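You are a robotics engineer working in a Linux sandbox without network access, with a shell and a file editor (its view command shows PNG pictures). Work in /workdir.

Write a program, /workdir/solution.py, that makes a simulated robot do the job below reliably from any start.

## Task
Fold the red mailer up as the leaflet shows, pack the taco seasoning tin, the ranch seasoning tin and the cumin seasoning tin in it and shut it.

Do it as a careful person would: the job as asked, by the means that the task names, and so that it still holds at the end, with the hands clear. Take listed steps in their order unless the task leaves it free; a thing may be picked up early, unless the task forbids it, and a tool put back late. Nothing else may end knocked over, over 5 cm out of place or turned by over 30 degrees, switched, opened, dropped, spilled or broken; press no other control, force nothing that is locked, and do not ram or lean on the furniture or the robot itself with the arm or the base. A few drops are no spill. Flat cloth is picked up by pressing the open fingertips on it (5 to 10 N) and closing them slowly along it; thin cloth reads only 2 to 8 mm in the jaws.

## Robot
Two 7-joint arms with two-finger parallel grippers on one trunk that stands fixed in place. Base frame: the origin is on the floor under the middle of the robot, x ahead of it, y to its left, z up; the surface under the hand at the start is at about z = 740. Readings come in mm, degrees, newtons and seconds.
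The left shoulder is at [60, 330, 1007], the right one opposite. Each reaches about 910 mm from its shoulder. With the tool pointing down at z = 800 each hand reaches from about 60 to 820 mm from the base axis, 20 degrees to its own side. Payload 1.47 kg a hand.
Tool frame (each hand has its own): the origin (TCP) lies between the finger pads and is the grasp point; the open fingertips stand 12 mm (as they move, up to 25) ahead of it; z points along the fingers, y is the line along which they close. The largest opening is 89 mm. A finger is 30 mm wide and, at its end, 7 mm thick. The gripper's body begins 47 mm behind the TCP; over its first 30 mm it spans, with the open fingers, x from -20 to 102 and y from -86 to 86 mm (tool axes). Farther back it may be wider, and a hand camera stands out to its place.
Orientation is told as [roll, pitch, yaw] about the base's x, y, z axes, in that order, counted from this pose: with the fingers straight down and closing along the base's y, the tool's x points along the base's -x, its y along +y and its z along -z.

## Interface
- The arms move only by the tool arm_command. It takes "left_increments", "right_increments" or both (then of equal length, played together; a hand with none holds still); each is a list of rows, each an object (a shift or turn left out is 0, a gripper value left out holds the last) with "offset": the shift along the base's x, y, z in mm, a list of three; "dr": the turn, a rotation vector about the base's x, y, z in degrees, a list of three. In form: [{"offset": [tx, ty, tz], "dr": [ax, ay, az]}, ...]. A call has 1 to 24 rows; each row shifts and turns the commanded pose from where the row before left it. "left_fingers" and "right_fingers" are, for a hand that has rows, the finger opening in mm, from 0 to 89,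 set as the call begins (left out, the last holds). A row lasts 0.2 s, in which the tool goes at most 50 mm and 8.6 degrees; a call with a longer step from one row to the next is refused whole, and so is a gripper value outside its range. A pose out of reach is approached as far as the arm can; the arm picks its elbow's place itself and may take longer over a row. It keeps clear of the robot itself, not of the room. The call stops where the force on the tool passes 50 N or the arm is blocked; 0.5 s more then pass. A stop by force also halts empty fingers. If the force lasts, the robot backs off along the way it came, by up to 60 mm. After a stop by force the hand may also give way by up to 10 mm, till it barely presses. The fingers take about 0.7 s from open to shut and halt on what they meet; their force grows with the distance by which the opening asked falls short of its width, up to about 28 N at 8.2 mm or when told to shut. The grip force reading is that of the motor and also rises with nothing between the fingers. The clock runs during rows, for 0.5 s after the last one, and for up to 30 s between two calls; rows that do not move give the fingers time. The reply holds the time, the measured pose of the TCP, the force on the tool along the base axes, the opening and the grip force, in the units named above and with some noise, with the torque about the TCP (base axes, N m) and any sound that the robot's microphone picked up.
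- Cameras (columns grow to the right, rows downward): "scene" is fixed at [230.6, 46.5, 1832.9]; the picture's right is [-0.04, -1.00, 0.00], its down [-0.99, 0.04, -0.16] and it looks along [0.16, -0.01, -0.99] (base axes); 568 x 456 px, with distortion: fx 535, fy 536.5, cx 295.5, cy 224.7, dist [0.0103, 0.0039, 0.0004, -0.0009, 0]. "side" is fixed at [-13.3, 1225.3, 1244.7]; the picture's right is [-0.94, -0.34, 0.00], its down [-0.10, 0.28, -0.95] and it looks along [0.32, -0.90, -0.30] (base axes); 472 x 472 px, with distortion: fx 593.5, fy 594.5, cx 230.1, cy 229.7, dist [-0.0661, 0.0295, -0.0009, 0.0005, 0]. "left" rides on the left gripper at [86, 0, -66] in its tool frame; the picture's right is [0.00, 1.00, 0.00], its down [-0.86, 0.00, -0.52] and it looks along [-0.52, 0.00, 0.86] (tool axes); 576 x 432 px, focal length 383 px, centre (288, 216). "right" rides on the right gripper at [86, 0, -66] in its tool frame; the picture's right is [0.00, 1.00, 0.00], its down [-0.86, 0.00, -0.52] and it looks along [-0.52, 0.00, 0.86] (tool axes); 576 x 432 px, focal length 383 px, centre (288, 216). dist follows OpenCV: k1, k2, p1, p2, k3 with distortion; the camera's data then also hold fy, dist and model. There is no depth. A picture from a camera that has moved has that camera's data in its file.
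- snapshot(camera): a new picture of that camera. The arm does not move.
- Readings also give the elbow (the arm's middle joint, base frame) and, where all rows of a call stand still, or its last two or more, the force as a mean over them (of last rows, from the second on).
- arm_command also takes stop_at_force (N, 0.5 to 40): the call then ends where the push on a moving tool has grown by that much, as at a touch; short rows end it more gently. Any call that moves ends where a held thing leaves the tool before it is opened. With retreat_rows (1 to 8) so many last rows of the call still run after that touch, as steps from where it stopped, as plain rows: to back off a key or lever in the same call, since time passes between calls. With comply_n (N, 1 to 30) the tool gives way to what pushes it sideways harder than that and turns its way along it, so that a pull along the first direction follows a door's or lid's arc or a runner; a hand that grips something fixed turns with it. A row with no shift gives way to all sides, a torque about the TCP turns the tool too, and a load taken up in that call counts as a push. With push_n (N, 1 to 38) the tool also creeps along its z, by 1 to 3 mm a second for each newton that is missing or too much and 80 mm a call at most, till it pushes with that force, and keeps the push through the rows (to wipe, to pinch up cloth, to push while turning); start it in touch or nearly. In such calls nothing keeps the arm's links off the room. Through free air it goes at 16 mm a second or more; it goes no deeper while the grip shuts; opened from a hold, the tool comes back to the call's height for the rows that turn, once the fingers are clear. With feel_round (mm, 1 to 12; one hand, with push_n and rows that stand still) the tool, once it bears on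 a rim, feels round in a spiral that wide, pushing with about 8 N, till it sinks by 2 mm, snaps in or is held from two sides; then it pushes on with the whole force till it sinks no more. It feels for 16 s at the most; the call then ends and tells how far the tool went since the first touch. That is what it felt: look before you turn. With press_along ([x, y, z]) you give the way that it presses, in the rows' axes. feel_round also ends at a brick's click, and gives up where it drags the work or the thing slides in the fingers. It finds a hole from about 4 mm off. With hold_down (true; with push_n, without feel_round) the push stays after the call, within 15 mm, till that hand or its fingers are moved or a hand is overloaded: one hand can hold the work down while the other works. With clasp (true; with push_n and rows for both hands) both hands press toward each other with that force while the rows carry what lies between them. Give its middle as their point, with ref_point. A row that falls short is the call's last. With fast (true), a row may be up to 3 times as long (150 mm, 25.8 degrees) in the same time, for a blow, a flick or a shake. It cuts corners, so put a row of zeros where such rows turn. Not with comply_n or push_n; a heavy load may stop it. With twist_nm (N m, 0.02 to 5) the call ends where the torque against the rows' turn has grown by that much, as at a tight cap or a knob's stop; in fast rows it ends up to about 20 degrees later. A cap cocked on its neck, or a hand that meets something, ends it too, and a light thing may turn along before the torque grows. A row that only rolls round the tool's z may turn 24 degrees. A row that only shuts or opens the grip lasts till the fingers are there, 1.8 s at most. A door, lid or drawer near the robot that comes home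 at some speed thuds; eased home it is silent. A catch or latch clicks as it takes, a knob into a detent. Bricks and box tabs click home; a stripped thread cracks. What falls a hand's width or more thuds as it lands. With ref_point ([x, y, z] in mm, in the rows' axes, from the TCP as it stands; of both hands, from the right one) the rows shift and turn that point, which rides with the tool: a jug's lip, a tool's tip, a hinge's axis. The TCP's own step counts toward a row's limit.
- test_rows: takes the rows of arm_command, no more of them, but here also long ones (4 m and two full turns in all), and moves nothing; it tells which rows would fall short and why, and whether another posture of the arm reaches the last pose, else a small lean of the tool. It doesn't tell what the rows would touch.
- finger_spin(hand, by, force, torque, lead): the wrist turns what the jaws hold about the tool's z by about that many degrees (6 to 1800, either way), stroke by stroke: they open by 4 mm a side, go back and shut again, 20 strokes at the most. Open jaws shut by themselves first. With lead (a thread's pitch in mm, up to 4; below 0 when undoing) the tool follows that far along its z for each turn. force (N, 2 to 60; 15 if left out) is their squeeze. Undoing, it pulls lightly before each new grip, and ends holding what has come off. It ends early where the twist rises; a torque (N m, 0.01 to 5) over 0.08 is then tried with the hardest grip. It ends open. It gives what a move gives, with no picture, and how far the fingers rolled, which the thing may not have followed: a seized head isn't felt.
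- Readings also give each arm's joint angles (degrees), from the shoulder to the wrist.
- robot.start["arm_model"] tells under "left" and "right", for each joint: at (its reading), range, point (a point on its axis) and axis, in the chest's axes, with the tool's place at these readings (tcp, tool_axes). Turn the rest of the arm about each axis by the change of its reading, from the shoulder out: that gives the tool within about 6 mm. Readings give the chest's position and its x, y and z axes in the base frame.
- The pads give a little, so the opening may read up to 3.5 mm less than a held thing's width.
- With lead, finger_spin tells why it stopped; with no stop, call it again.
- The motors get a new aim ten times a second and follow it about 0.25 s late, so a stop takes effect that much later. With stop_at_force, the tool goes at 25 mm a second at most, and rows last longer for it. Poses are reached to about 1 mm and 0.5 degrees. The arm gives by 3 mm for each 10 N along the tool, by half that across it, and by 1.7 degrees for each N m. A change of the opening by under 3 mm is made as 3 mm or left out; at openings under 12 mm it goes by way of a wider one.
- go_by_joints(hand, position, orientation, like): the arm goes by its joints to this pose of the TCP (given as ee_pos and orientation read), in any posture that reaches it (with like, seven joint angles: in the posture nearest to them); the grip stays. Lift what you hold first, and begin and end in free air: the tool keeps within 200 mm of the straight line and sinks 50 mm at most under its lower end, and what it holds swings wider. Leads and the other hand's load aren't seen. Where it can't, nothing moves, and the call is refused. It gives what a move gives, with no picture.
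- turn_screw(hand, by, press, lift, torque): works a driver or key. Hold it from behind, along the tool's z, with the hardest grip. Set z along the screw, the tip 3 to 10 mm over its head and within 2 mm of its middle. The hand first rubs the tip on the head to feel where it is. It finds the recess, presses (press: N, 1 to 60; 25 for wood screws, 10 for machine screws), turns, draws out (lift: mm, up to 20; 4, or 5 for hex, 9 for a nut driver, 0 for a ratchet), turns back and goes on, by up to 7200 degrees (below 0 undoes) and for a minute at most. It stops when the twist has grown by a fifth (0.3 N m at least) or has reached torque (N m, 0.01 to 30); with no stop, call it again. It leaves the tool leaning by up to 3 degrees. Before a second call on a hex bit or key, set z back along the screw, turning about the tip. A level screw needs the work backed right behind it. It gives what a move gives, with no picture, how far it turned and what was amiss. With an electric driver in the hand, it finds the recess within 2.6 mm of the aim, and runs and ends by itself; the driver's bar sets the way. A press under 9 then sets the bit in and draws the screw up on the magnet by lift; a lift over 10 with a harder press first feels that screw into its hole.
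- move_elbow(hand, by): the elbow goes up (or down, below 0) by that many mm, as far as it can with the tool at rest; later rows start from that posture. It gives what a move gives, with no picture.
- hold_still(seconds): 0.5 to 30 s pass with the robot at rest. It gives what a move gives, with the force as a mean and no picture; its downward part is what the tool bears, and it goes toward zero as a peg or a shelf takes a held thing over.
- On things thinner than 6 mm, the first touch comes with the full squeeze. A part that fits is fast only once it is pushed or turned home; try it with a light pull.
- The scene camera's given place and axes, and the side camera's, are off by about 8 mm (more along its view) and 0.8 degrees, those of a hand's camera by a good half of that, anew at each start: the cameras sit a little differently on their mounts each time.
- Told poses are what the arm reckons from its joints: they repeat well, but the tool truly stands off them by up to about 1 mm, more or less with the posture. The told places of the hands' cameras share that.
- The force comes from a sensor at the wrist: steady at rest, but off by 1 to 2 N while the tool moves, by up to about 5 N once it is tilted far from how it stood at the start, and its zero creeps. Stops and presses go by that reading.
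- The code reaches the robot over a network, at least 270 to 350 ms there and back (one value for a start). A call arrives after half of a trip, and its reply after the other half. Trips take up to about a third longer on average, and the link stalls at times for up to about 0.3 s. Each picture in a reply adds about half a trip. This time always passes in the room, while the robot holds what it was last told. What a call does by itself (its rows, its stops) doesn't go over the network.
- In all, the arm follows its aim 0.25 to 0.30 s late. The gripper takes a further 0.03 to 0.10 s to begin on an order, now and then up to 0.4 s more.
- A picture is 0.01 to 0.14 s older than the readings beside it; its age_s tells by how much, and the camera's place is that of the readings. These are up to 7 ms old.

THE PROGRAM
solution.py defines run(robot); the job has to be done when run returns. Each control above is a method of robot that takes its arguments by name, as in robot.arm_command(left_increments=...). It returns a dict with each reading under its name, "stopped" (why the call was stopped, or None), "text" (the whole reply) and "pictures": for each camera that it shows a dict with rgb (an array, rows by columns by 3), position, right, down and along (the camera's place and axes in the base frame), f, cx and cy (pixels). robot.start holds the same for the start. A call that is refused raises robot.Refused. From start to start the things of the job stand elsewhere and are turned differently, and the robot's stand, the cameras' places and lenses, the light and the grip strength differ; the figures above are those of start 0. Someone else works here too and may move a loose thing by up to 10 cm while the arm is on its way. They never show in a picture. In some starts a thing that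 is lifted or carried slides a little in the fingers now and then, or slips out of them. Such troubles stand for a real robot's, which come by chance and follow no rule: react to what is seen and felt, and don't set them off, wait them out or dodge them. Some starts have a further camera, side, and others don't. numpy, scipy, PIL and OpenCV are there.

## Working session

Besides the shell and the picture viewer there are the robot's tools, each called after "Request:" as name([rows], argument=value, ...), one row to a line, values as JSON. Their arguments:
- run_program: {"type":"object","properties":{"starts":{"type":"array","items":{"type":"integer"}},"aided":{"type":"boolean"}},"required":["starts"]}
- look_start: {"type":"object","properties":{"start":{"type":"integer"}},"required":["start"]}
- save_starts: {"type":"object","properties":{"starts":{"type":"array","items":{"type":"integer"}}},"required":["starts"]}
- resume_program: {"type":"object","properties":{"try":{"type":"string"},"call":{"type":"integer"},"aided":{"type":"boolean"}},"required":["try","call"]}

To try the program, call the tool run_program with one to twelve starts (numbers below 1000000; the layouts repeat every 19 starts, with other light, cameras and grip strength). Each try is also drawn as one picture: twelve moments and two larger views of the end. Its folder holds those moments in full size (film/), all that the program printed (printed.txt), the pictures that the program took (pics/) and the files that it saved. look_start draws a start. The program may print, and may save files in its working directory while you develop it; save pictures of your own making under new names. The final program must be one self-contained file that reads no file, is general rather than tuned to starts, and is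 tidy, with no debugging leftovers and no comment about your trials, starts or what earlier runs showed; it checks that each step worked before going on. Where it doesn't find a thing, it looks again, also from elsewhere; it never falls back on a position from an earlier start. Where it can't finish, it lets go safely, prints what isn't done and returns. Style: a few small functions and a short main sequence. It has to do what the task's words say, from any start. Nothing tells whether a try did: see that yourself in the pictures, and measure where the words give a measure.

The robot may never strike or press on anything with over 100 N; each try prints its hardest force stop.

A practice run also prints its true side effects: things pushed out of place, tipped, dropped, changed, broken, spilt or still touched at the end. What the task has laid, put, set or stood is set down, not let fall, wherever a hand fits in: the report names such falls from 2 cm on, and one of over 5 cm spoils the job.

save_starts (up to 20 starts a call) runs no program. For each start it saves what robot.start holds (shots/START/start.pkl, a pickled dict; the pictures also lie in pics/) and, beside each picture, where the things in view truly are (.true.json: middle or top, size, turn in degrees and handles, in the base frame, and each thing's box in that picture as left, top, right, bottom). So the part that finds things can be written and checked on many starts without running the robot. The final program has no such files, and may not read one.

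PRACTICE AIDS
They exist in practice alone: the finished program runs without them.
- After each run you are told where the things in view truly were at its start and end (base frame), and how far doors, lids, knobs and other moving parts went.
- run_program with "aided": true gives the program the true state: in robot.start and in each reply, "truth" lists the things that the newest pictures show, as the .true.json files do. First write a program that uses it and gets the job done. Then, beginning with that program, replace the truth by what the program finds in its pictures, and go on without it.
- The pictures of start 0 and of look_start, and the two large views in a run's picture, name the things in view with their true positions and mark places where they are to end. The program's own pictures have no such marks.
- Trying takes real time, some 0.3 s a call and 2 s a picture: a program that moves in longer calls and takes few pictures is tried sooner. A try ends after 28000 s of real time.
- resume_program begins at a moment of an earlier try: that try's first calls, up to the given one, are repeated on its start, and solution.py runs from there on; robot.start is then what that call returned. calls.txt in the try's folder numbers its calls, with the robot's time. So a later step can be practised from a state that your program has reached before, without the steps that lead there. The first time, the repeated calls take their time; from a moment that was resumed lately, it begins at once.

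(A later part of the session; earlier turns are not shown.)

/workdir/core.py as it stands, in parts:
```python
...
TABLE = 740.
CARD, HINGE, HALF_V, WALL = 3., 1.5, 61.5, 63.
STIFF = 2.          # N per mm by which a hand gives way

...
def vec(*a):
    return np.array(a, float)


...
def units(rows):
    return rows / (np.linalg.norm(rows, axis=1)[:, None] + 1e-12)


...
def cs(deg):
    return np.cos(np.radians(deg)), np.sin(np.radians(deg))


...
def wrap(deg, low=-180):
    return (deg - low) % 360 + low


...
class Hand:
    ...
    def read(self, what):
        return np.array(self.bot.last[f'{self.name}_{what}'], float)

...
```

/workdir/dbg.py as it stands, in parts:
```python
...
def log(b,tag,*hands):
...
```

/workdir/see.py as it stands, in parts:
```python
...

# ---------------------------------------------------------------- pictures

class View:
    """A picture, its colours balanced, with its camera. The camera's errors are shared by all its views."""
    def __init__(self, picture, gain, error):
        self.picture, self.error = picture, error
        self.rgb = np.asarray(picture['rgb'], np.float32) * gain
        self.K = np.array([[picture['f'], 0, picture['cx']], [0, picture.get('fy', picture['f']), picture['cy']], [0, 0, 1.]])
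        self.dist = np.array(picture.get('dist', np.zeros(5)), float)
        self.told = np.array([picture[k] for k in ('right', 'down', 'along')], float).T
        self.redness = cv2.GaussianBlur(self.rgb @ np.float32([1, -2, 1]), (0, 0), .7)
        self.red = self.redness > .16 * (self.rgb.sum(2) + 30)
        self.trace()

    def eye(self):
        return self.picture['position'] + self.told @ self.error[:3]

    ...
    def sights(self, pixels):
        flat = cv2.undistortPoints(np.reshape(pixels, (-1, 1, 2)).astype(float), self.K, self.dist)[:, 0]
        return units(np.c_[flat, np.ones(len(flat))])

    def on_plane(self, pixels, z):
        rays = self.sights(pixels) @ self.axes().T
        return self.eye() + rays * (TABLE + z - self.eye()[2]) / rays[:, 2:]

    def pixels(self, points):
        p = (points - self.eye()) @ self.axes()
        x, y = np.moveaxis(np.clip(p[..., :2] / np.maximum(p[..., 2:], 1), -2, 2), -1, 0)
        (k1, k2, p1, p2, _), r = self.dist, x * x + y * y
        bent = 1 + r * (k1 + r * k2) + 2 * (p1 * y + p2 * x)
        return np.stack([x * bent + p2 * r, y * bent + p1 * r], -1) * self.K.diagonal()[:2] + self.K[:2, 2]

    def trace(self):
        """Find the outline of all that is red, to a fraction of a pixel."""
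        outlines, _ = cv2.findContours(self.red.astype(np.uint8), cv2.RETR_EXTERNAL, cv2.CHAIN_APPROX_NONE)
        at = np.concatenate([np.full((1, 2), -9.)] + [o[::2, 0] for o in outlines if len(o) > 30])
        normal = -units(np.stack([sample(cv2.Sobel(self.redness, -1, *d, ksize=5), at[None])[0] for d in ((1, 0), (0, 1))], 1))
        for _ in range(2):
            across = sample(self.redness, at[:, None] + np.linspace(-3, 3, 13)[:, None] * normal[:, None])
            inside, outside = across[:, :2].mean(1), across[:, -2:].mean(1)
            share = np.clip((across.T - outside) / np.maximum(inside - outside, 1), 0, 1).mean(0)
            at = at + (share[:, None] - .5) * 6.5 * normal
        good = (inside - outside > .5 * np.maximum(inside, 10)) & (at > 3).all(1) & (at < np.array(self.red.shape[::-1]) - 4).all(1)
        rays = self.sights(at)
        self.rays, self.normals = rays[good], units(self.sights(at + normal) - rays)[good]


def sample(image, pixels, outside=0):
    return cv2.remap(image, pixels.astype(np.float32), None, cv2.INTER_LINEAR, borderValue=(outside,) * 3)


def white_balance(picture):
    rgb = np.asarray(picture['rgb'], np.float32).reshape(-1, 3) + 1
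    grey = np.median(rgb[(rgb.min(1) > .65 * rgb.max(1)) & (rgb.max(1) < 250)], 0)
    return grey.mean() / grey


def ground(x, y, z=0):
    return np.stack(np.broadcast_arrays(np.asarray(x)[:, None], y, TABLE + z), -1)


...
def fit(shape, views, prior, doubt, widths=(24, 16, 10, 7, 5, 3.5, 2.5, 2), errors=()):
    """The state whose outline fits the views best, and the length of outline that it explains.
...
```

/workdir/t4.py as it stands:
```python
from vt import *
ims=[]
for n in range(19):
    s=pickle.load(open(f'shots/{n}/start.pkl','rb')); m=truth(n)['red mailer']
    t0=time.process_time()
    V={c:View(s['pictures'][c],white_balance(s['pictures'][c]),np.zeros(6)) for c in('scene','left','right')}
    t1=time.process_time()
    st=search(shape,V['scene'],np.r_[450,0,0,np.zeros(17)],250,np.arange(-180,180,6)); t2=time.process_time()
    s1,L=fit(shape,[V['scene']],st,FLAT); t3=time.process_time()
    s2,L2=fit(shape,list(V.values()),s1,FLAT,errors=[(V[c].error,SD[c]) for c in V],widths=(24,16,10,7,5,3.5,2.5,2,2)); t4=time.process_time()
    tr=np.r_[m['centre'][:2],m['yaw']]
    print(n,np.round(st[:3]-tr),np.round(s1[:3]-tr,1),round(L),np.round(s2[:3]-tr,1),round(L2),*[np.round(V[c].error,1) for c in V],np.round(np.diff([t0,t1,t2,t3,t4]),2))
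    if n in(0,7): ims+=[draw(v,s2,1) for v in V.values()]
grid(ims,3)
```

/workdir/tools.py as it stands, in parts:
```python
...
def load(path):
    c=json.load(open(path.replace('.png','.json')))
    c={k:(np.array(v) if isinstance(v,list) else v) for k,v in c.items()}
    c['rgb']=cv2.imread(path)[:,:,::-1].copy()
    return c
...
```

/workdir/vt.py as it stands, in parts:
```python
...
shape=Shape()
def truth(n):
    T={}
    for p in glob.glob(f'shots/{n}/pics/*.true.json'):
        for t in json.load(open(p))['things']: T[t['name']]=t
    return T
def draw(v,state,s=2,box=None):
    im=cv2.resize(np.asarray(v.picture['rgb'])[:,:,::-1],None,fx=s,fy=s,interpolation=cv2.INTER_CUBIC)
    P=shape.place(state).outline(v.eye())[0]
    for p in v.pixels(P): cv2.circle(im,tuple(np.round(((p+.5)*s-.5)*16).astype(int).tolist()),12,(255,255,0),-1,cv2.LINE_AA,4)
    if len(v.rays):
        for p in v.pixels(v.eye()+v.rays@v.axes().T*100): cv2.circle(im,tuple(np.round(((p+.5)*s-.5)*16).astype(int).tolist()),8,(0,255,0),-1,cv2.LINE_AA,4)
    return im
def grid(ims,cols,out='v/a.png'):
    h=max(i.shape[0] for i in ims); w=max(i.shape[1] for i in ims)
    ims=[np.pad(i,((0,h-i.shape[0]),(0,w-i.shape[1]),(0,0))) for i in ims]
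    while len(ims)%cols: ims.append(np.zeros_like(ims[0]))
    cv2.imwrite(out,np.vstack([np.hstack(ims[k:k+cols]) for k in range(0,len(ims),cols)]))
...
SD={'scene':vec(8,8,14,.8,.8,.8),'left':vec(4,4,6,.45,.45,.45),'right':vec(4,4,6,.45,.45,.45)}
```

```bash
cd /workdir && cat > t7.py <<'E'
from vt import *
s=pickle.load(open(f'shots/11/start.pkl','rb')); m=truth(11)['red mailer']
G={c:white_balance(s['pictures'][c]) for c in('scene','left','right')}; E={c:np.zeros(6) for c in G}
V={c:View(s['pictures'][c],G[c],E[c]) for c in G}
tr=np.r_[m['centre'][:2],m['yaw'],np.zeros(17)]
s2,L2=fit(shape,list(V.values()),tr,np.r_[.3,.3,.3,[.01]*17],errors=[(E[c],SD[c]) for c in V],widths=(30,24,16,10,7,5,3.5,2.5,2,2))
print(s2[:3],E)
def state(x,y,yaw,**a):
    st=np.r_[x,y,yaw,np.zeros(17)]; d=np.r_[6,6,3,[.05]*17]
    for k,v in a.items():
        for i,n in enumerate(shape.names):
            if n.replace(' ','_')==k or n.split(' ',1)[-1].replace(' ','_')==k: st[3+i]=v[0]; d[3+i]=v[1]
    return st,d
up=dict(front=(90,1),back=(90,1),front_ear=(90,1),back_ear=(90,1),wall=(90,.5),top=(90,1),flap=(90,1))
ims=[]
for p,a in (('runs/046_start11/pics/198_scene.png',dict(up,lid=(-5,12))),('runs/046_start11/pics/231_scene.png',dict(up,lid=(-5,12))),('runs/046_start11/pics/288_scene.png',dict(up,lid=(60,15),tuck=(52,10),wing=(92,5))),
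   ('runs/028_start11/pics/098_scene.png',dict(front=(90,3),back=(70,15),front_ear=(60,30),back_ear=(60,30),lid=(0,5),wall=(0,10))),
   ('runs/045_start11/pics/163_scene.png',dict(front=(90,3),back=(90,3),front_ear=(90,5),back_ear=(90,5),lid=(-12,5),left_wall=(90,5),left_top=(90,5),left_flap=(90,5))),
   ('runs/045_start11/pics/164_right.png',dict(front=(90,3),back=(90,3),front_ear=(90,5),back_ear=(90,5),lid=(-12,5),left_wall=(90,5),left_top=(90,5),left_flap=(90,5)))):
    c=p.split('_')[-1][:-4]; v=View(tools.load(p),G[c],E[c]); st,d=state(435,0,-90,**a)
    t0=time.process_time(); f,L=fit(shape,[v],st,d)
    print(p,f[:3].round(1),round(L),{n:round(x) for n,x,dd in zip(shape.names,f[3:],d[3:]) if dd>2},round(time.process_time()-t0,2))
    im=draw(v,f,3 if c=='scene' else 1.2)
    if c=='scene': q=(v.pixels(vec(450,0,800))*3).astype(int); im=im[q[1]-300:q[1]+300,q[0]-340:q[0]+340]
    ims.append(im)
grid(ims,3)
E
python3 t7.py; tail -3 runs/028_start11/printed.txt | cut -c1-200;  tail -2 runs/045_start11/printed.txt | cut -c1-200
```

```text
[447.97316884  16.98271301 -97.09984464] {'scene': array([-1.48572117, -1.86008004,  7.64497226,  0.70299507,  0.43152259,
       -0.2025738 ]), 'left': array([0., 0., 0., 0., 0., 0.]), 'right': array([ 3.16247852,  4.42214111,  1.23331074, -0.01205943, -0.25327299,
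       -0.29086167])}
runs/046_start11/pics/198_scene.png [451.2  -2.1 -91.9] 561 {'lid': -13} 0.02
runs/046_start11/pics/231_scene.png [451.   -1.6 -91.9] 724 {'lid': -13} 0.02
runs/046_start11/pics/288_scene.png [441.3  -7.1 -92.6] 537 {'lid': 54, 'tuck': 53, 'left wing': 92, 'right wing': 92} 0.02
runs/028_start11/pics/098_scene.png [445.3   0.7 -92.1] 568 {'front': 90, 'back': 73, 'lid': -2, 'left front ear': 60, 'left back ear': 76, 'left wall': -5, 'right front ear': 60, 'right back ear': 60, 'right wall': 0} 0.03
runs/045_start11/pics/163_scene.png [449.3   1.5 -90.8] 658 {'front': 90, 'back': 93, 'lid': -13, 'left front ear': 90, 'left back ear': 90, 'left wall': 90, 'left top': 90, 'left flap': 90, 'right front ear': 90, 'right back ear': 90} 0.02
runs/045_start11/pics/164_right.png [444.2   1.9 -91.1] 255 {'front': 90, 'back': 90, 'lid': -12, 'left front ear': 90, 'left back ear': 90, 'left wall': 90, 'left top': 90, 'left flap': 90, 'right front ear': 93, 'right back ear': 90} 0.03
28 187s roll 25.9 L(-99.5,-7.3,12.9)F(-0.0,0.3,0.0) R(69.7,-61.6,26.0)F(0.1,0.1,0.3) B=69 F=90 Lbe=66 Lfe=89 Li=5 Lo=25 Lt=37
29 189s roll 3.1 L(-99.3,-7.2,13.3)F(0.3,0.4,0.2) R(69.7,-61.5,26.0)F(-0.4,-0.0,0.1) B=69 F=90 Lbe=66 Lfe=90 Li=5 Lo=25 Lt=37
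31 192s end L(-99.3,-7.2,12.8)F(-0.3,0.4,0.7) R(70.2,-61.4,116.7)F(-0.1,0.1,-0.4) B=69 F=90 Lbe=66 Lfe=90 Li=5 Lo=25 Lt=37
56 315s top L(-95.8,1.3,64.6)F(-6.3,-10.0,26.8) R(99.8,3.9,3.3)F(0.9,1.9,0.7) B=89 Lbe=90 Lfe=90 Li=86 Lo=90 Lt=94 Rbe=91 Rfe=91 Lsum~270@64 box[0 3 0]/-1/t0
57 318s end L(-246.0,-50.5,102.0)F(0.3,-0.0,-0.1) R(99.4,3.8,3.3)F(-0.1,-0.2,1.6) B=89 F=89 Lfe=90 Li=86 Lo=90 Lt=93 Lid=-12 Rbe=91 Rfe=91 Lsum~269@64 box[0 3 1]/-1/t0
```

View /workdir/v/a.png

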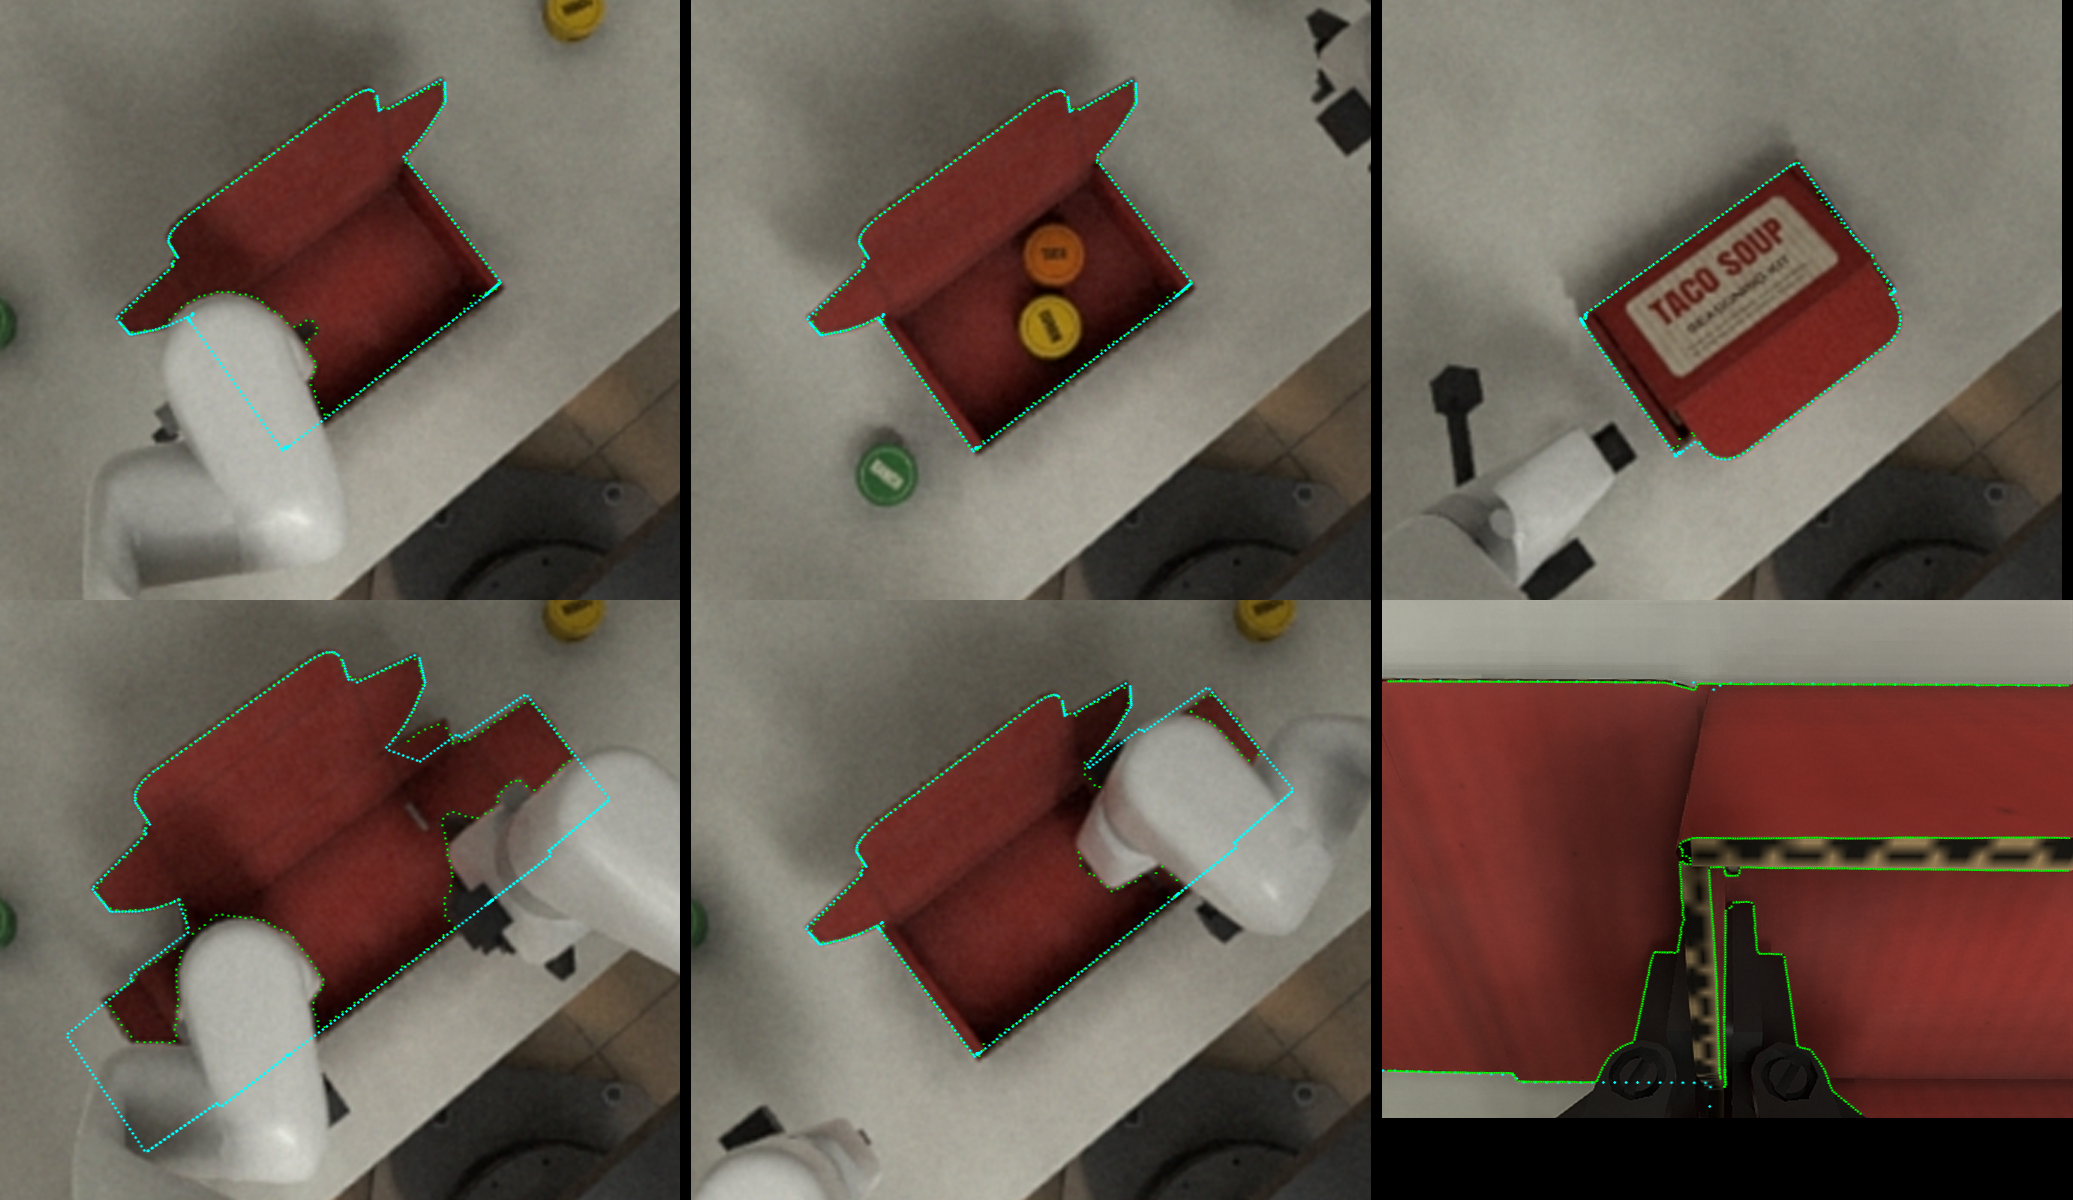

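```bash
cd /workdir && python3 - <<'E'
s=open('see.py').read()
s=s.replace("""        self.redness = cv2.GaussianBlur(self.rgb @ np.float32([1, -2, 1]), (0, 0), .7)
        self.red = self.redness > .16 * (self.rgb.sum(2) + 30)
""","""        self.red = self.rgb @ np.float32([1, -2, 1]) > .16 * (self.rgb.sum(2) + 30)
""")
s=s.replace("self.rgb = np.asarray(picture['rgb'], np.float32) * gain","self.rgb = cv2.GaussianBlur(np.asarray(picture['rgb'], np.float32) * gain, (0, 0), .7)")
a=s.index("        normal = -units(np.stack([sample(cv2.Sobel"); b=s.index("        rays = self.sights(at)")
s=s[:a]+"""        pale = self.rgb @ np.float32([-.3, 1, 0])
        normal = units(np.stack([sample(cv2.Sobel(pale, -1, *d, ksize=5), at[None])[0] for d in ((1, 0), (0, 1))], 1))
        for _ in range(3):
            across = sample(pale, at[:, None] + np.linspace(-3, 3, 13)[:, None] * normal[:, None])
            inside, outside = across[:, :2].mean(1), across[:, -2:].mean(1)
            share = np.clip((outside - across.T) / np.maximum(outside - inside, 1), 0, 1).mean(0)
            at = at + (share[:, None] - .5) * 6.5 * normal
        good = (outside > 2 * np.maximum(inside, 12)) & (at > 3).all(1) & (at < np.array(self.red.shape[::-1]) - 4).all(1)
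"""+s[b:]
open('see.py','w').write(s)
E
python3 t6.py | head -4; python3 t4.py | cut -c1-70; python3 t7.py; sed -n '196,200p;229,232p' runs/046_start11/calls.txt | cut -c1-300
```

```text
scene [ 0.04 -2.92] [0.07 8.15]
left [ 0.18 -1.51] [0.16 4.73]
right [ 0.5  -0.07] [0.23 5.03]
-61.5 -61.57 | 61.5 61.5 | 124.4 124.36 | 244 244.38 | 
0 [ 7. -6.  3.] [ 5.7 -6.   0.3] 1396 [-1.6 -0.4  0.1] 2814 [-2.5  9.8
1 [ 1. 19.  2.] [-1.5 20.1 -0.2] 899 [-3.5 -2.7 -0.5] 3059 [ 5.1  5.6 
2 [-2. 12. -3.] [-0.7 11.8 -0.9] 1593 [-1.9 -2.2 -0.6] 4564 [-3.9 -3. 
3 [ 0. -3. -1.] [ 0.5 -4.   0.6] 1351 [-2.9 -3.6  0.3] 3267 [ 1.  -2. 
4 [-6.  7.  0.] [-4.5  5.3  0.8] 764 [3.  1.4 0.3] 3602 [ 4.5 -0.5 -9.
5 [ 2. -4.  0.] [ 2.9 -5.  -0.2] 915 [-1.2  0.1 -0.1] 2977 [-0.2  3.  
6 [ 9.  1. -2.] [ 5.4 -0.   0.1] 1194 [ 1.   1.1 -0.1] 3221 [-4.3 -0.9
7 [ 3. 13.  1.] [ 1.8 14.2  1. ] 879 [ 0.4 -0.   0.3] 2232 [ 4.8 -1.5 
8 [ 2. 12.  1.] [5.3 7.1 1.2] 906 [1.  0.9 0.6] 3288 [  0.2   1.1 -10.
9 [ 4. -6.  4.] [ 4.6 -3.2  1.4] 691 [3.2 2.4 0.9] 3652 [ -3.5   2.9 -
10 [7. 2. 0.] [ 8.2 -2.3  0.2] 788 [ 0.6 -2.6  0.2] 2991 [  3.2   4.8 
11 [-8. 18.  1.] [-8.9 18.5 -0.3] 1200 [-5.4 -3.4 -0.2] 2462 [ 2.1 -0.
12 [-11.  -7.  -1.] [-6.4 -5.5  0.8] 1722 [0.  0.2 0.5] 3032 [-3.   0.
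13 [-10.   8.   1.] [-11.    9.5  -0. ] 1196 [-1.8 -1.9  0.2] 2763 [-1
14 [  5. -10.  -2.] [  4.6 -15.5   0.7] 1077 [0.4 0.5 0.2] 3236 [ 0.1 
15 [-4.  1.  1.] [-4.8 -2.  -0.6] 750 [-3.3  0.2 -0.2] 2739 [ 4.5 -2.4
16 [1. 9. 0.] [ 4.7  3.  -0.5] 683 [-1.5  0.5 -0.1] 2330 [  0.2   2.1 
17 [18. -3. -1.] [15.4 -1.7  0.7] 1410 [-0.8 -2.5  0.6] 2824 [1.3 8.1 
18 [1. 2. 1.] [1.1 3.7 0.1] 1274 [-3.4 -0.1 -0.1] 2347 [ 6.3  3.5 -6.7
[447.97028783  16.97897536 -97.10788971] {'scene': array([-0.63849659, -1.95004602, 12.25870157,  0.67255222,  0.39767516,
       -0.2012356 ]), 'left': array([0., 0., 0., 0., 0., 0.]), 'right': array([ 4.06292136,  5.13157685,  1.01426401,  0.06672913, -0.34011475,
       -0.35405803])}
runs/046_start11/pics/198_scene.png [447.3  -1.9 -91.9] 611 {'lid': -11} 0.02
runs/046_start11/pics/231_scene.png [447.3  -1.9 -91.9] 781 {'lid': -11} 0.03
runs/046_start11/pics/288_scene.png [442.3  -7.9 -92.6] 601 {'lid': 54, 'tuck': 55, 'left wing': 92, 'right wing': 92} 0.02
runs/028_start11/pics/098_scene.png [441.7   1.1 -92.3] 695 {'front': 90, 'back': 70, 'lid': 0, 'left front ear': 60, 'left back ear': 71, 'left wall': 10, 'right front ear': 60, 'right back ear': 60, 'right wall': 0} 0.03
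runs/045_start11/pics/163_scene.png [445.3   1.2 -90.7] 707 {'front': 90, 'back': 89, 'lid': -11, 'left front ear': 90, 'left back ear': 90, 'left wall': 90, 'left top': 90, 'left flap': 90, 'right front ear': 90, 'right back ear': 90} 0.03
runs/045_start11/pics/164_right.png [444.3   1.2 -91. ] 249 {'front': 90, 'back': 90, 'lid': -12, 'left front ear': 90, 'left back ear': 90, 'left wall': 90, 'left top': 90, 'left flap': 90, 'right front ear': 90, 'right back ear': 90} 0.03
196 497.1 s arm_command
197 499.6 s arm_command
198 502.2 s arm_command
199 505.4 s arm_command
200 507.9 s arm_command
229 576.1 s arm_command
230 577.8 s arm_command
231 579.8 s arm_command
232 581.7 s arm_command
```

View /workdir/v/a.png

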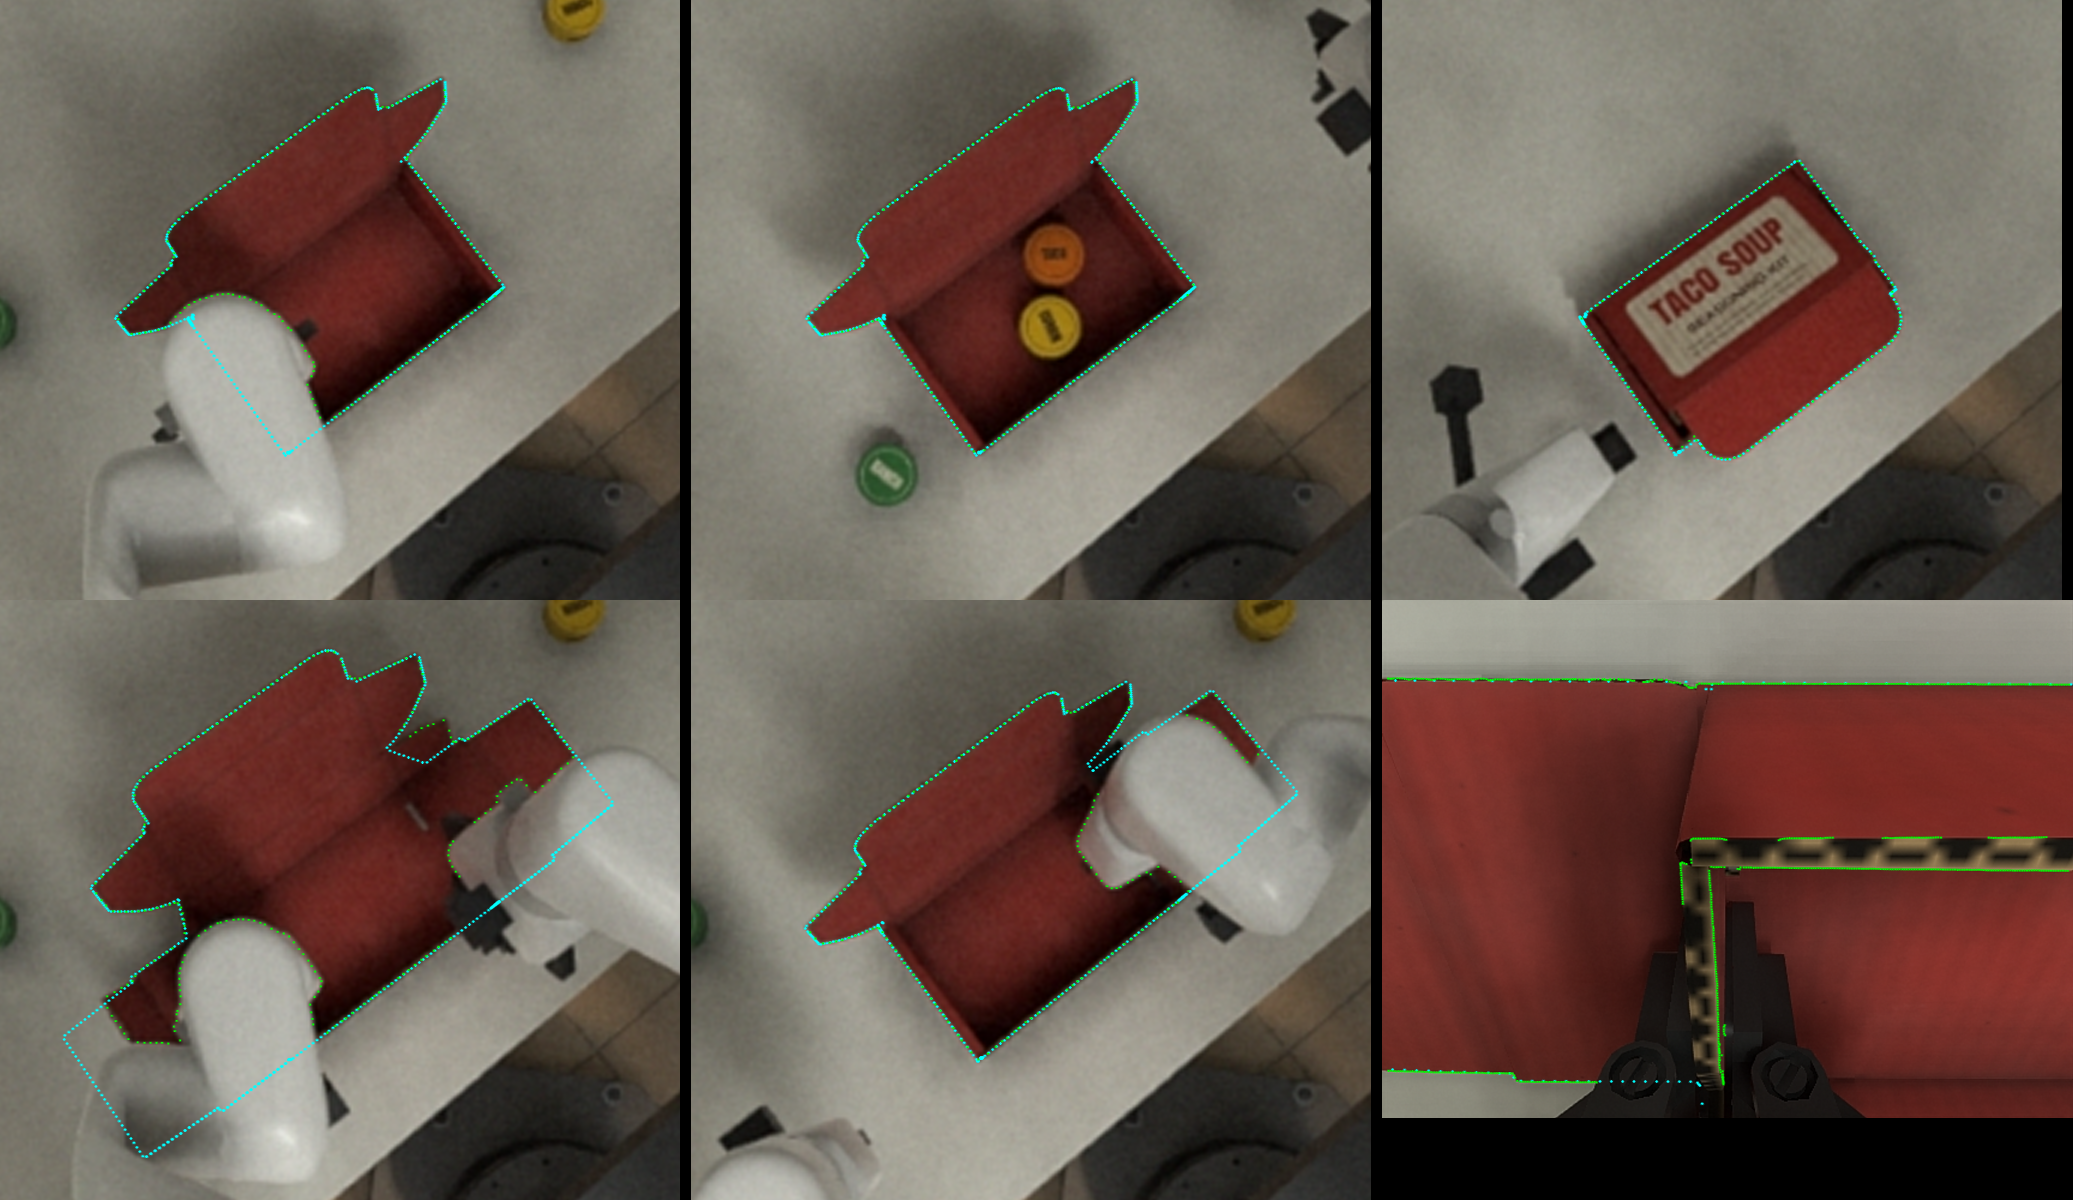

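```bash
cd /workdir && cat > t8.py <<'E'
from vt import *
import pickle
cal={}
ims=[]
for n in range(19):
    s=pickle.load(open(f'shots/{n}/start.pkl','rb')); T=truth(n); m=T['red mailer']
    G={c:white_balance(s['pictures'][c]) for c in('scene','left','right')}; E={c:np.zeros(6) for c in G}
    V={c:View(s['pictures'][c],G[c],E[c]) for c in G}
    tr=np.r_[m['centre'][:2],m['yaw'],np.zeros(17)]
    fit(shape,list(V.values()),tr,np.r_[.3,.3,.3,[.01]*17],errors=[(E[c],SD[c]) for c in V],widths=(30,24,16,10,7,5,3.5,2.5,2,2))
    cal[n]=G,E
    for c,v in V.items():
        hsv=cv2.cvtColor(v.rgb/255,cv2.COLOR_RGB2HSV); o=[]
        for k in('taco','ranch','cumin'):
            t=T[k+' seasoning tin']; p=v.pixels(np.array(t['centre'])); r=23*v.K[0,0]/np.linalg.norm(v.eye()-t['centre'])
            if not(r<p[0]<v.red.shape[1]-r and r<p[1]<v.red.shape[0]-r): continue
            yy,xx=np.mgrid[:v.red.shape[0],:v.red.shape[1]]; mk=np.hypot(xx-p[0],yy-p[1])<r*.95
            q=hsv[mk]; q=q[q[:,1]>.35]
            if len(q)>10: o.append('%s h%s s%s'%(k,np.percentile(q[:,0],[5,50,95]).round().astype(int),np.percentile(q[:,1],[10,50]).round(2)))
            if c!='scene' and len(ims)<24 and len(q)>10: ims.append(cv2.resize(cv2.getRectSubPix(np.ascontiguousarray(s['pictures'][c]['rgb'][:,:,::-1]),(int(4*r),int(4*r)),tuple(map(float,p))),(160,160),interpolation=cv2.INTER_CUBIC))
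        q=hsv[v.red]; 
        if o: print(n,c,*o,'red',np.percentile((q[:,0]+180)%360-180,[50,99]).round() if len(q) else '')
pickle.dump(cal,open('v/cal.pkl','wb')); grid(ims,8)
E
python3 t8.py
```

```text
0 scene taco h[22 26 27] s[0.69 0.83] ranch h[125 128 130] s[0.36 0.41] cumin h[44 47 48] s[0.72 0.82] red [3. 5.]
1 scene taco h[22 26 27] s[0.71 0.84] ranch h[123 127 133] s[0.36 0.39] red [2. 5.]
1 left taco h[21 24 24] s[0.69 0.77] ranch h[122 126 129] s[0.37 0.41] red [3. 5.]
1 right ranch h[122 125 129] s[0.36 0.4 ] cumin h[41 46 48] s[0.65 0.76] red [2. 5.]
2 scene taco h[22 25 26] s[0.67 0.8 ] ranch h[123 126 128] s[0.36 0.39] cumin h[43 46 47] s[0.67 0.83] red [2. 4.]
2 left taco h[20 22 24] s[0.67 0.74] ranch h[120 125 130] s[0.37 0.42] red [2. 5.]
2 right taco h[17 19 21] s[0.42 0.52] cumin h[42 45 47] s[0.68 0.78] red [2. 4.]
3 scene taco h[22 25 26] s[0.69 0.8 ] ranch h[123 126 128] s[0.36 0.38] cumin h[43 46 47] s[0.6  0.72] red [1. 3.]
3 left taco h[19 22 23] s[0.61 0.71] ranch h[125 128 130] s[0.36 0.4 ] red [1. 2.]
3 right cumin h[41 46 48] s[0.65 0.75] red [2. 3.]
4 scene taco h[22 25 26] s[0.69 0.83] ranch h[122 126 130] s[0.37 0.45] cumin h[42 45 46] s[0.69 0.75] red [2. 4.]
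4 left taco h[20 22 23] s[0.65 0.73] ranch h[126 128 130] s[0.37 0.41] red [1. 2.]
4 right cumin h[39 44 46] s[0.61 0.73] red [2. 4.]
5 scene taco h[21 25 26] s[0.71 0.81] ranch h[124 127 130] s[0.36 0.4 ] red [2. 6.]
5 left taco h[21 23 25] s[0.68 0.76] ranch h[120 126 130] s[0.37 0.42] red [3. 6.]
5 right cumin h[42 46 47] s[0.71 0.82] red [2. 3.]
6 scene taco h[22 23 24] s[0.69 0.73] ranch h[126 128 130] s[0.37 0.44] cumin h[44 45 46] s[0.71 0.75] red [2. 4.]
6 left taco h[20 22 24] s[0.66 0.74] ranch h[124 128 131] s[0.42 0.53] red [2. 4.]
6 right cumin h[39 44 46] s[0.65 0.77] red [2. 4.]
7 scene taco h[21 22 23] s[0.65 0.71] ranch h[129 131 132] s[0.37 0.45] red [2. 3.]
7 left taco h[19 21 24] s[0.65 0.72] red [2. 4.]
7 right cumin h[42 46 47] s[0.68 0.77] red [2. 4.]
8 scene taco h[19 22 25] s[0.43 0.67] ranch h[128 130 132] s[0.36 0.42] red [1. 3.]
8 left taco h[21 23 24] s[0.67 0.75] ranch h[125 128 130] s[0.37 0.45] red [2. 3.]
8 right cumin h[41 45 46] s[0.68 0.76] red [2. 3.]
9 scene taco h[21 25 27] s[0.65 0.81] ranch h[122 125 129] s[0.36 0.4 ] cumin h[42 45 47] s[0.71 0.78] red [2. 4.]
9 left taco h[21 25 26] s[0.66 0.81] ranch h[121 126 129] s[0.37 0.41] red [2. 4.]
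9 right cumin h[41 45 46] s[0.67 0.74] red [2. 3.]
10 scene taco h[22 25 26] s[0.72 0.82] ranch h[123 127 130] s[0.36 0.41] red [2. 4.]
10 left taco h[20 23 24] s[0.65 0.74] ranch h[128 130 132] s[0.37 0.41] red [1. 2.]
10 right cumin h[41 46 47] s[0.66 0.78] red [2. 3.]
11 scene taco h[22 24 25] s[0.68 0.78] ranch h[121 126 128] s[0.36 0.42] cumin h[43 46 47] s[0.46 0.72] red [3. 5.]
11 left taco h[12 18 21] s[0.59 0.76] red [16. 17.]
11 right cumin h[41 45 47] s[0.67 0.78] red [2. 3.]
12 scene taco h[22 26 26] s[0.66 0.83] ranch h[115 121 126] s[0.36 0.41] cumin h[43 46 48] s[0.66 0.81] red [3. 6.]
12 left taco h[20 23 25] s[0.65 0.74] ranch h[120 126 129] s[0.36 0.4 ] red [3. 5.]
12 right cumin h[41 45 47] s[0.67 0.79] red [3. 5.]
13 scene taco h[21 24 25] s[0.67 0.77] ranch h[123 127 128] s[0.37 0.41] cumin h[43 47 48] s[0.72 0.82] red [2. 4.]
13 left taco h[21 23 24] s[0.7  0.76] ranch h[125 129 132] s[0.37 0.43] red [2. 4.]
13 right taco h[19 22 23] s[0.61 0.71] cumin h[40 45 47] s[0.66 0.77] red [2. 3.]
14 scene taco h[21 22 23] s[0.67 0.71] ranch h[124 127 129] s[0.36 0.39] cumin h[42 44 45] s[0.69 0.75] red [1. 3.]
14 left taco h[19 22 25] s[0.64 0.73] ranch h[125 128 131] s[0.37 0.43] red [2. 3.]
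14 right cumin h[38 44 46] s[0.6  0.73] red [2. 3.]
15 scene taco h[22 25 26] s[0.7  0.82] ranch h[124 127 129] s[0.36 0.4 ] cumin h[43 46 47] s[0.67 0.83] red [2. 3.]
15 left taco h[21 24 25] s[0.64 0.79] ranch h[127 130 131] s[0.38 0.44] red [2. 3.]
15 right cumin h[42 45 46] s[0.68 0.76] red [2. 3.]
16 scene taco h[20 25 26] s[0.71 0.82] ranch h[122 126 128] s[0.36 0.39] cumin h[42 45 46] s[0.68 0.75] red [3. 5.]
16 left taco h[20 24 25] s[0.67 0.76] ranch h[123 127 131] s[0.37 0.41] red [3. 5.]
16 right cumin h[41 45 46] s[0.65 0.76] red [3. 5.]
17 scene taco h[24 26 27] s[0.72 0.81] ranch h[123 128 130] s[0.36 0.42] cumin h[43 46 47] s[0.67 0.76] red [2. 4.]
17 left taco h[21 24 25] s[0.66 0.78] ranch h[123 126 129] s[0.37 0.43] red [2. 3.]
17 right cumin h[41 45 47] s[0.62 0.73] red [2. 4.]
18 scene taco h[22 26 26] s[0.69 0.82] ranch h[127 130 131] s[0.36 0.42] cumin h[40 45 47] s[0.46 0.64] red [2. 4.]
18 right cumin h[39 46 47] s[0.67 0.8 ] red [3. 5.]
```

View /workdir/v/a.png

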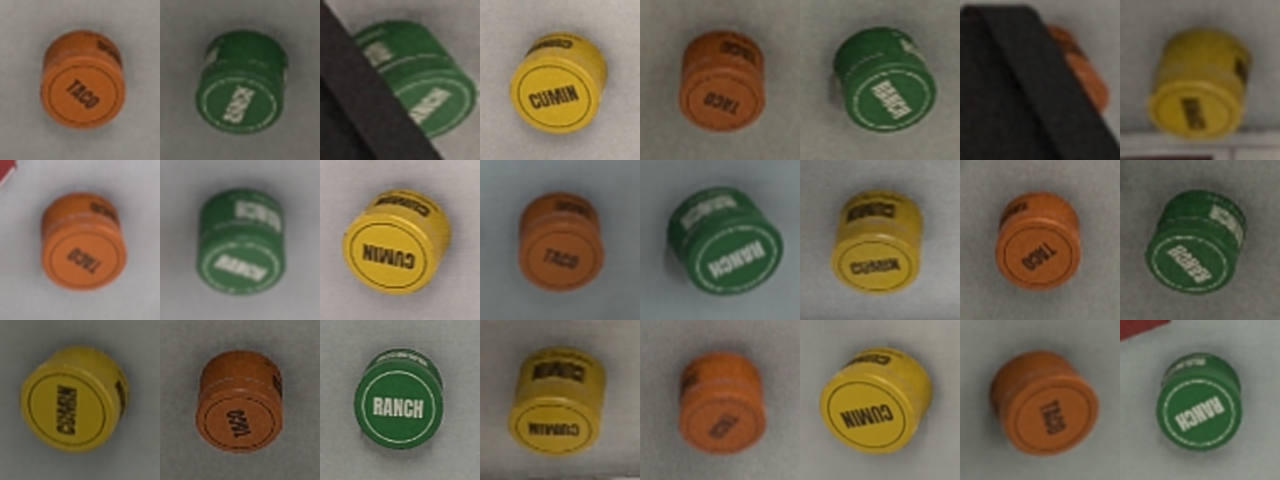

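```bash
cd /workdir && python3 - <<'E'
s=open('see.py').read()
s=s.replace("""        self.red = self.rgb @ np.float32([1, -2, 1]) > .16 * (self.rgb.sum(2) + 30)
""","""        self.hsv = cv2.cvtColor(self.rgb + 4, cv2.COLOR_RGB2HSV)
        self.red = self.coloured(-2, 13, .35)
""")
s=s.replace("""    def eye(self):""","""    def coloured(self, hue, spread, saturation):
        return (np.abs(wrap(self.hsv[..., 0] - hue)) < spread) & (self.hsv[..., 1] > saturation)

    def eye(self):""")
s+='''

def tin_outline(view, xy):
    rim = np.array([(*(xy + TIN_RADIUS * vec(*cs(a))), TABLE + z) for a in range(0, 360, 15) for z in (0, TIN_HEIGHT)])
    return hull_of(view.pixels(rim))


def hull_of(pixels):
    """The middle and the area of the pixels' convex hull."""
    m = cv2.moments(cv2.convexHull(np.float32(pixels)))
    return vec(m['m10'], m['m01']) / max(m['m00'], 1), m['m00']


def spot_tin(view, name, edge):
    """How fully a view shows this tin on the table (0 to 1), and where."""
    mask = cv2.morphologyEx(view.coloured(*TINS[name]).astype(np.uint8), cv2.MORPH_CLOSE, np.ones((5, 5)))
    found = [(0, (0, 0))]
    for blob in cv2.findContours(mask, cv2.RETR_EXTERNAL, cv2.CHAIN_APPROX_NONE)[0]:
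        middle, area = hull_of(blob[:, 0])
        xy = view.on_plane(middle, TIN_HEIGHT / 2)[0, :2]
        if area > 25 and edge < xy[0] < edge + 620 and abs(xy[1]) < 650:
            expected, full = tin_outline(view, xy)
            xy = 2 * xy - view.on_plane(expected, TIN_HEIGHT / 2)[0, :2]
            ratio = (area + len(blob) / 2) / max(full, 1)
            found.append((min(ratio, 1 / ratio) * (cv2.contourArea(blob) > .5 * area), tuple(xy)))
    return max(found)


def table_edge(views):
    """The x of the table's near edge: the farthest line along which the picture turns from darker to pale."""
    x, y, votes, seen = np.arange(150, 420, 2.), np.arange(-450, 451, 6.), 0, 0
    for view in views:
        pixels = view.pixels(ground(x, y))
        blue = np.log(sample(view.rgb, pixels, np.nan)[..., 2] + 8)
        red = cv2.dilate(sample(view.red.astype(np.float32), pixels), np.ones((9, 3)))[3:-3] > 0
        rise = np.where(red, np.nan, blue[6:] - blue[:-6])
        votes, seen = votes + (rise > .12).sum(1), seen + np.isfinite(rise).sum(1)
    share = votes / np.maximum(seen, 60)
    return x[3:-3], share
'''
open('see.py','w').write(s)
s=open('core.py').read()
s=s.replace("STIFF = 2.","TIN_RADIUS, TIN_HEIGHT = 23.5, 34.\nTINS = {'taco': (22, 9, .52), 'ranch': (127, 22, .24), 'cumin': (45, 10, .5)}      # hue, its spread, least saturation\nSTIFF = 2.")
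open('core.py','w').write(s)
E
cat > t9.py <<'E'
from vt import *
cal=pickle.load(open('v/cal.pkl','rb'))
xe=[185,230,330,275,305,283,335,232,232,250,290,268,222,220,282,225,225,205,185]
im=[]
for n in range(19):
    s=pickle.load(open(f'shots/{n}/start.pkl','rb')); T=truth(n); G,E=cal[n]
    V={c:View(s['pictures'][c],G[c],E[c]) for c in G}
    o=[]
    for k in TINS:
        for c,v in V.items():
            q,xy=spot_tin(v,k,xe[n])
            if q: o.append('%s%s %.2f%s'%(k[0],c[0].upper(),q,np.round(xy-np.array(T[k+' seasoning tin']['centre'][:2])).astype(int)))
    x,sh=table_edge([V['scene']])
    print(n,*o)
    row=np.tile((sh*255)[None,:,None],(14,1,3)).astype(np.uint8); row[:3,np.argmin(abs(x-xe[n]))]=(0,0,255)
    im.append(row); im.append(sample(V['scene'].rgb,V['scene'].pixels(ground(x,np.arange(-450,451,18.)))).transpose(1,0,2)[:,:,::-1].clip(0,255).astype(np.uint8))
grid([cv2.resize(np.vstack(im[k:k+2]),None,fx=3,fy=3,interpolation=0) for k in range(0,38,2)],4)
E
python3 t9.py
```

```text
0 tS 0.88[1 1] tL 0.79[4 0] rS 0.81[1 2] rL 0.83[2 3] cS 0.89[ 0 -1] cR 0.17[19 -1]
1 tS 0.88[0 2] tL 0.93[0 2] rS 0.80[1 3] rL 0.86[1 2] rR 0.59[-5  6] cR 0.95[2 0]
2 tS 0.87[1 2] tL 0.90[0 1] tR 0.14[-8 17] rS 0.80[-1  2] rL 0.89[-1  1] cS 0.92[3 0] cL 0.66[0 8] cR 0.88[4 0]
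3 tS 0.85[2 1] tL 0.89[1 1] rS 0.81[2 0] rL 0.82[-1  0] rR 0.29[ -4 -20] cS 0.73[ 4 -4] cR 0.93[ 1 -1]
4 tS 0.88[2 0] tL 0.90[1 0] rS 0.53[6 9] rL 0.88[1 1] cS 0.88[ 1 -1] cL 0.70[0 6] cR 0.91[ 1 -1]
5 tS 0.86[ 1 -1] tL 0.93[ 0 -1] rS 0.86[ 1 -1] rL 0.88[ 1 -2] cR 0.95[-1 -1]
6 tS 0.88[1 0] tL 0.94[1 0] rS 0.88[1 0] rL 0.93[1 0] cS 0.86[ 1 -1] cR 0.91[ 1 -1]
7 tS 0.86[1 1] tL 0.91[2 1] rS 0.94[0 1] cR 0.94[ 0 -1]
8 tS 0.16[16 -6] tL 0.91[2 1] rS 0.79[3 2] rL 0.88[3 1] cR 0.93[ 0 -1]
9 tS 0.82[ 1 -1] tL 0.96[1 0] rS 0.82[1 1] rL 0.93[1 0] cS 0.89[ 2 -1] cR 0.90[ 2 -1]
10 tS 0.88[ 1 -1] tL 0.91[ 1 -2] tR 0.03[ -4 -34] rS 0.79[3 1] rL 0.84[2 1] cR 0.96[-1 -2]
11 tS 0.87[ 3 -1] tL 0.83[  5 -11] rS 0.86[3 0] cS 0.24[14 -5] cR 0.94[-1  0]
12 tS 0.86[2 2] tL 0.88[1 1] rS 0.78[3 3] rL 0.78[2 3] cS 0.85[ 1 -2] cR 0.96[0 0]
13 tS 0.90[1 0] tL 0.92[2 0] tR 0.73[-6 -2] rS 0.85[2 1] rL 0.90[3 1] cS 0.93[ 1 -1] cR 0.95[ 0 -1]
14 tS 0.85[ 2 -1] tL 0.90[ 3 -1] tR 0.76[ 0 -7] rS 0.82[1 0] rL 0.89[1 0] cS 0.86[ 0 -2] cR 0.94[ 0 -2]
15 tS 0.86[-1  2] tL 0.95[-1  3] rS 0.79[1 5] rL 0.95[1 2] cS 0.66[ 8 -3] cR 0.92[ 1 -1]
16 tS 0.87[0 1] tL 0.92[0 0] rS 0.78[0 2] rL 0.85[0 0] cS 0.87[ 2 -1] cR 0.95[ 2 -2]
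17 tS 0.93[ 0 -1] tL 0.92[ 1 -1] rS 0.89[0 0] rL 0.87[2 0] cS 0.89[-1 -2] cR 0.93[ 0 -1]
18 tS 0.89[2 2] rS 0.90[1 1] cS 0.33[  3 -15] cR 0.98[ 1 -1]
```

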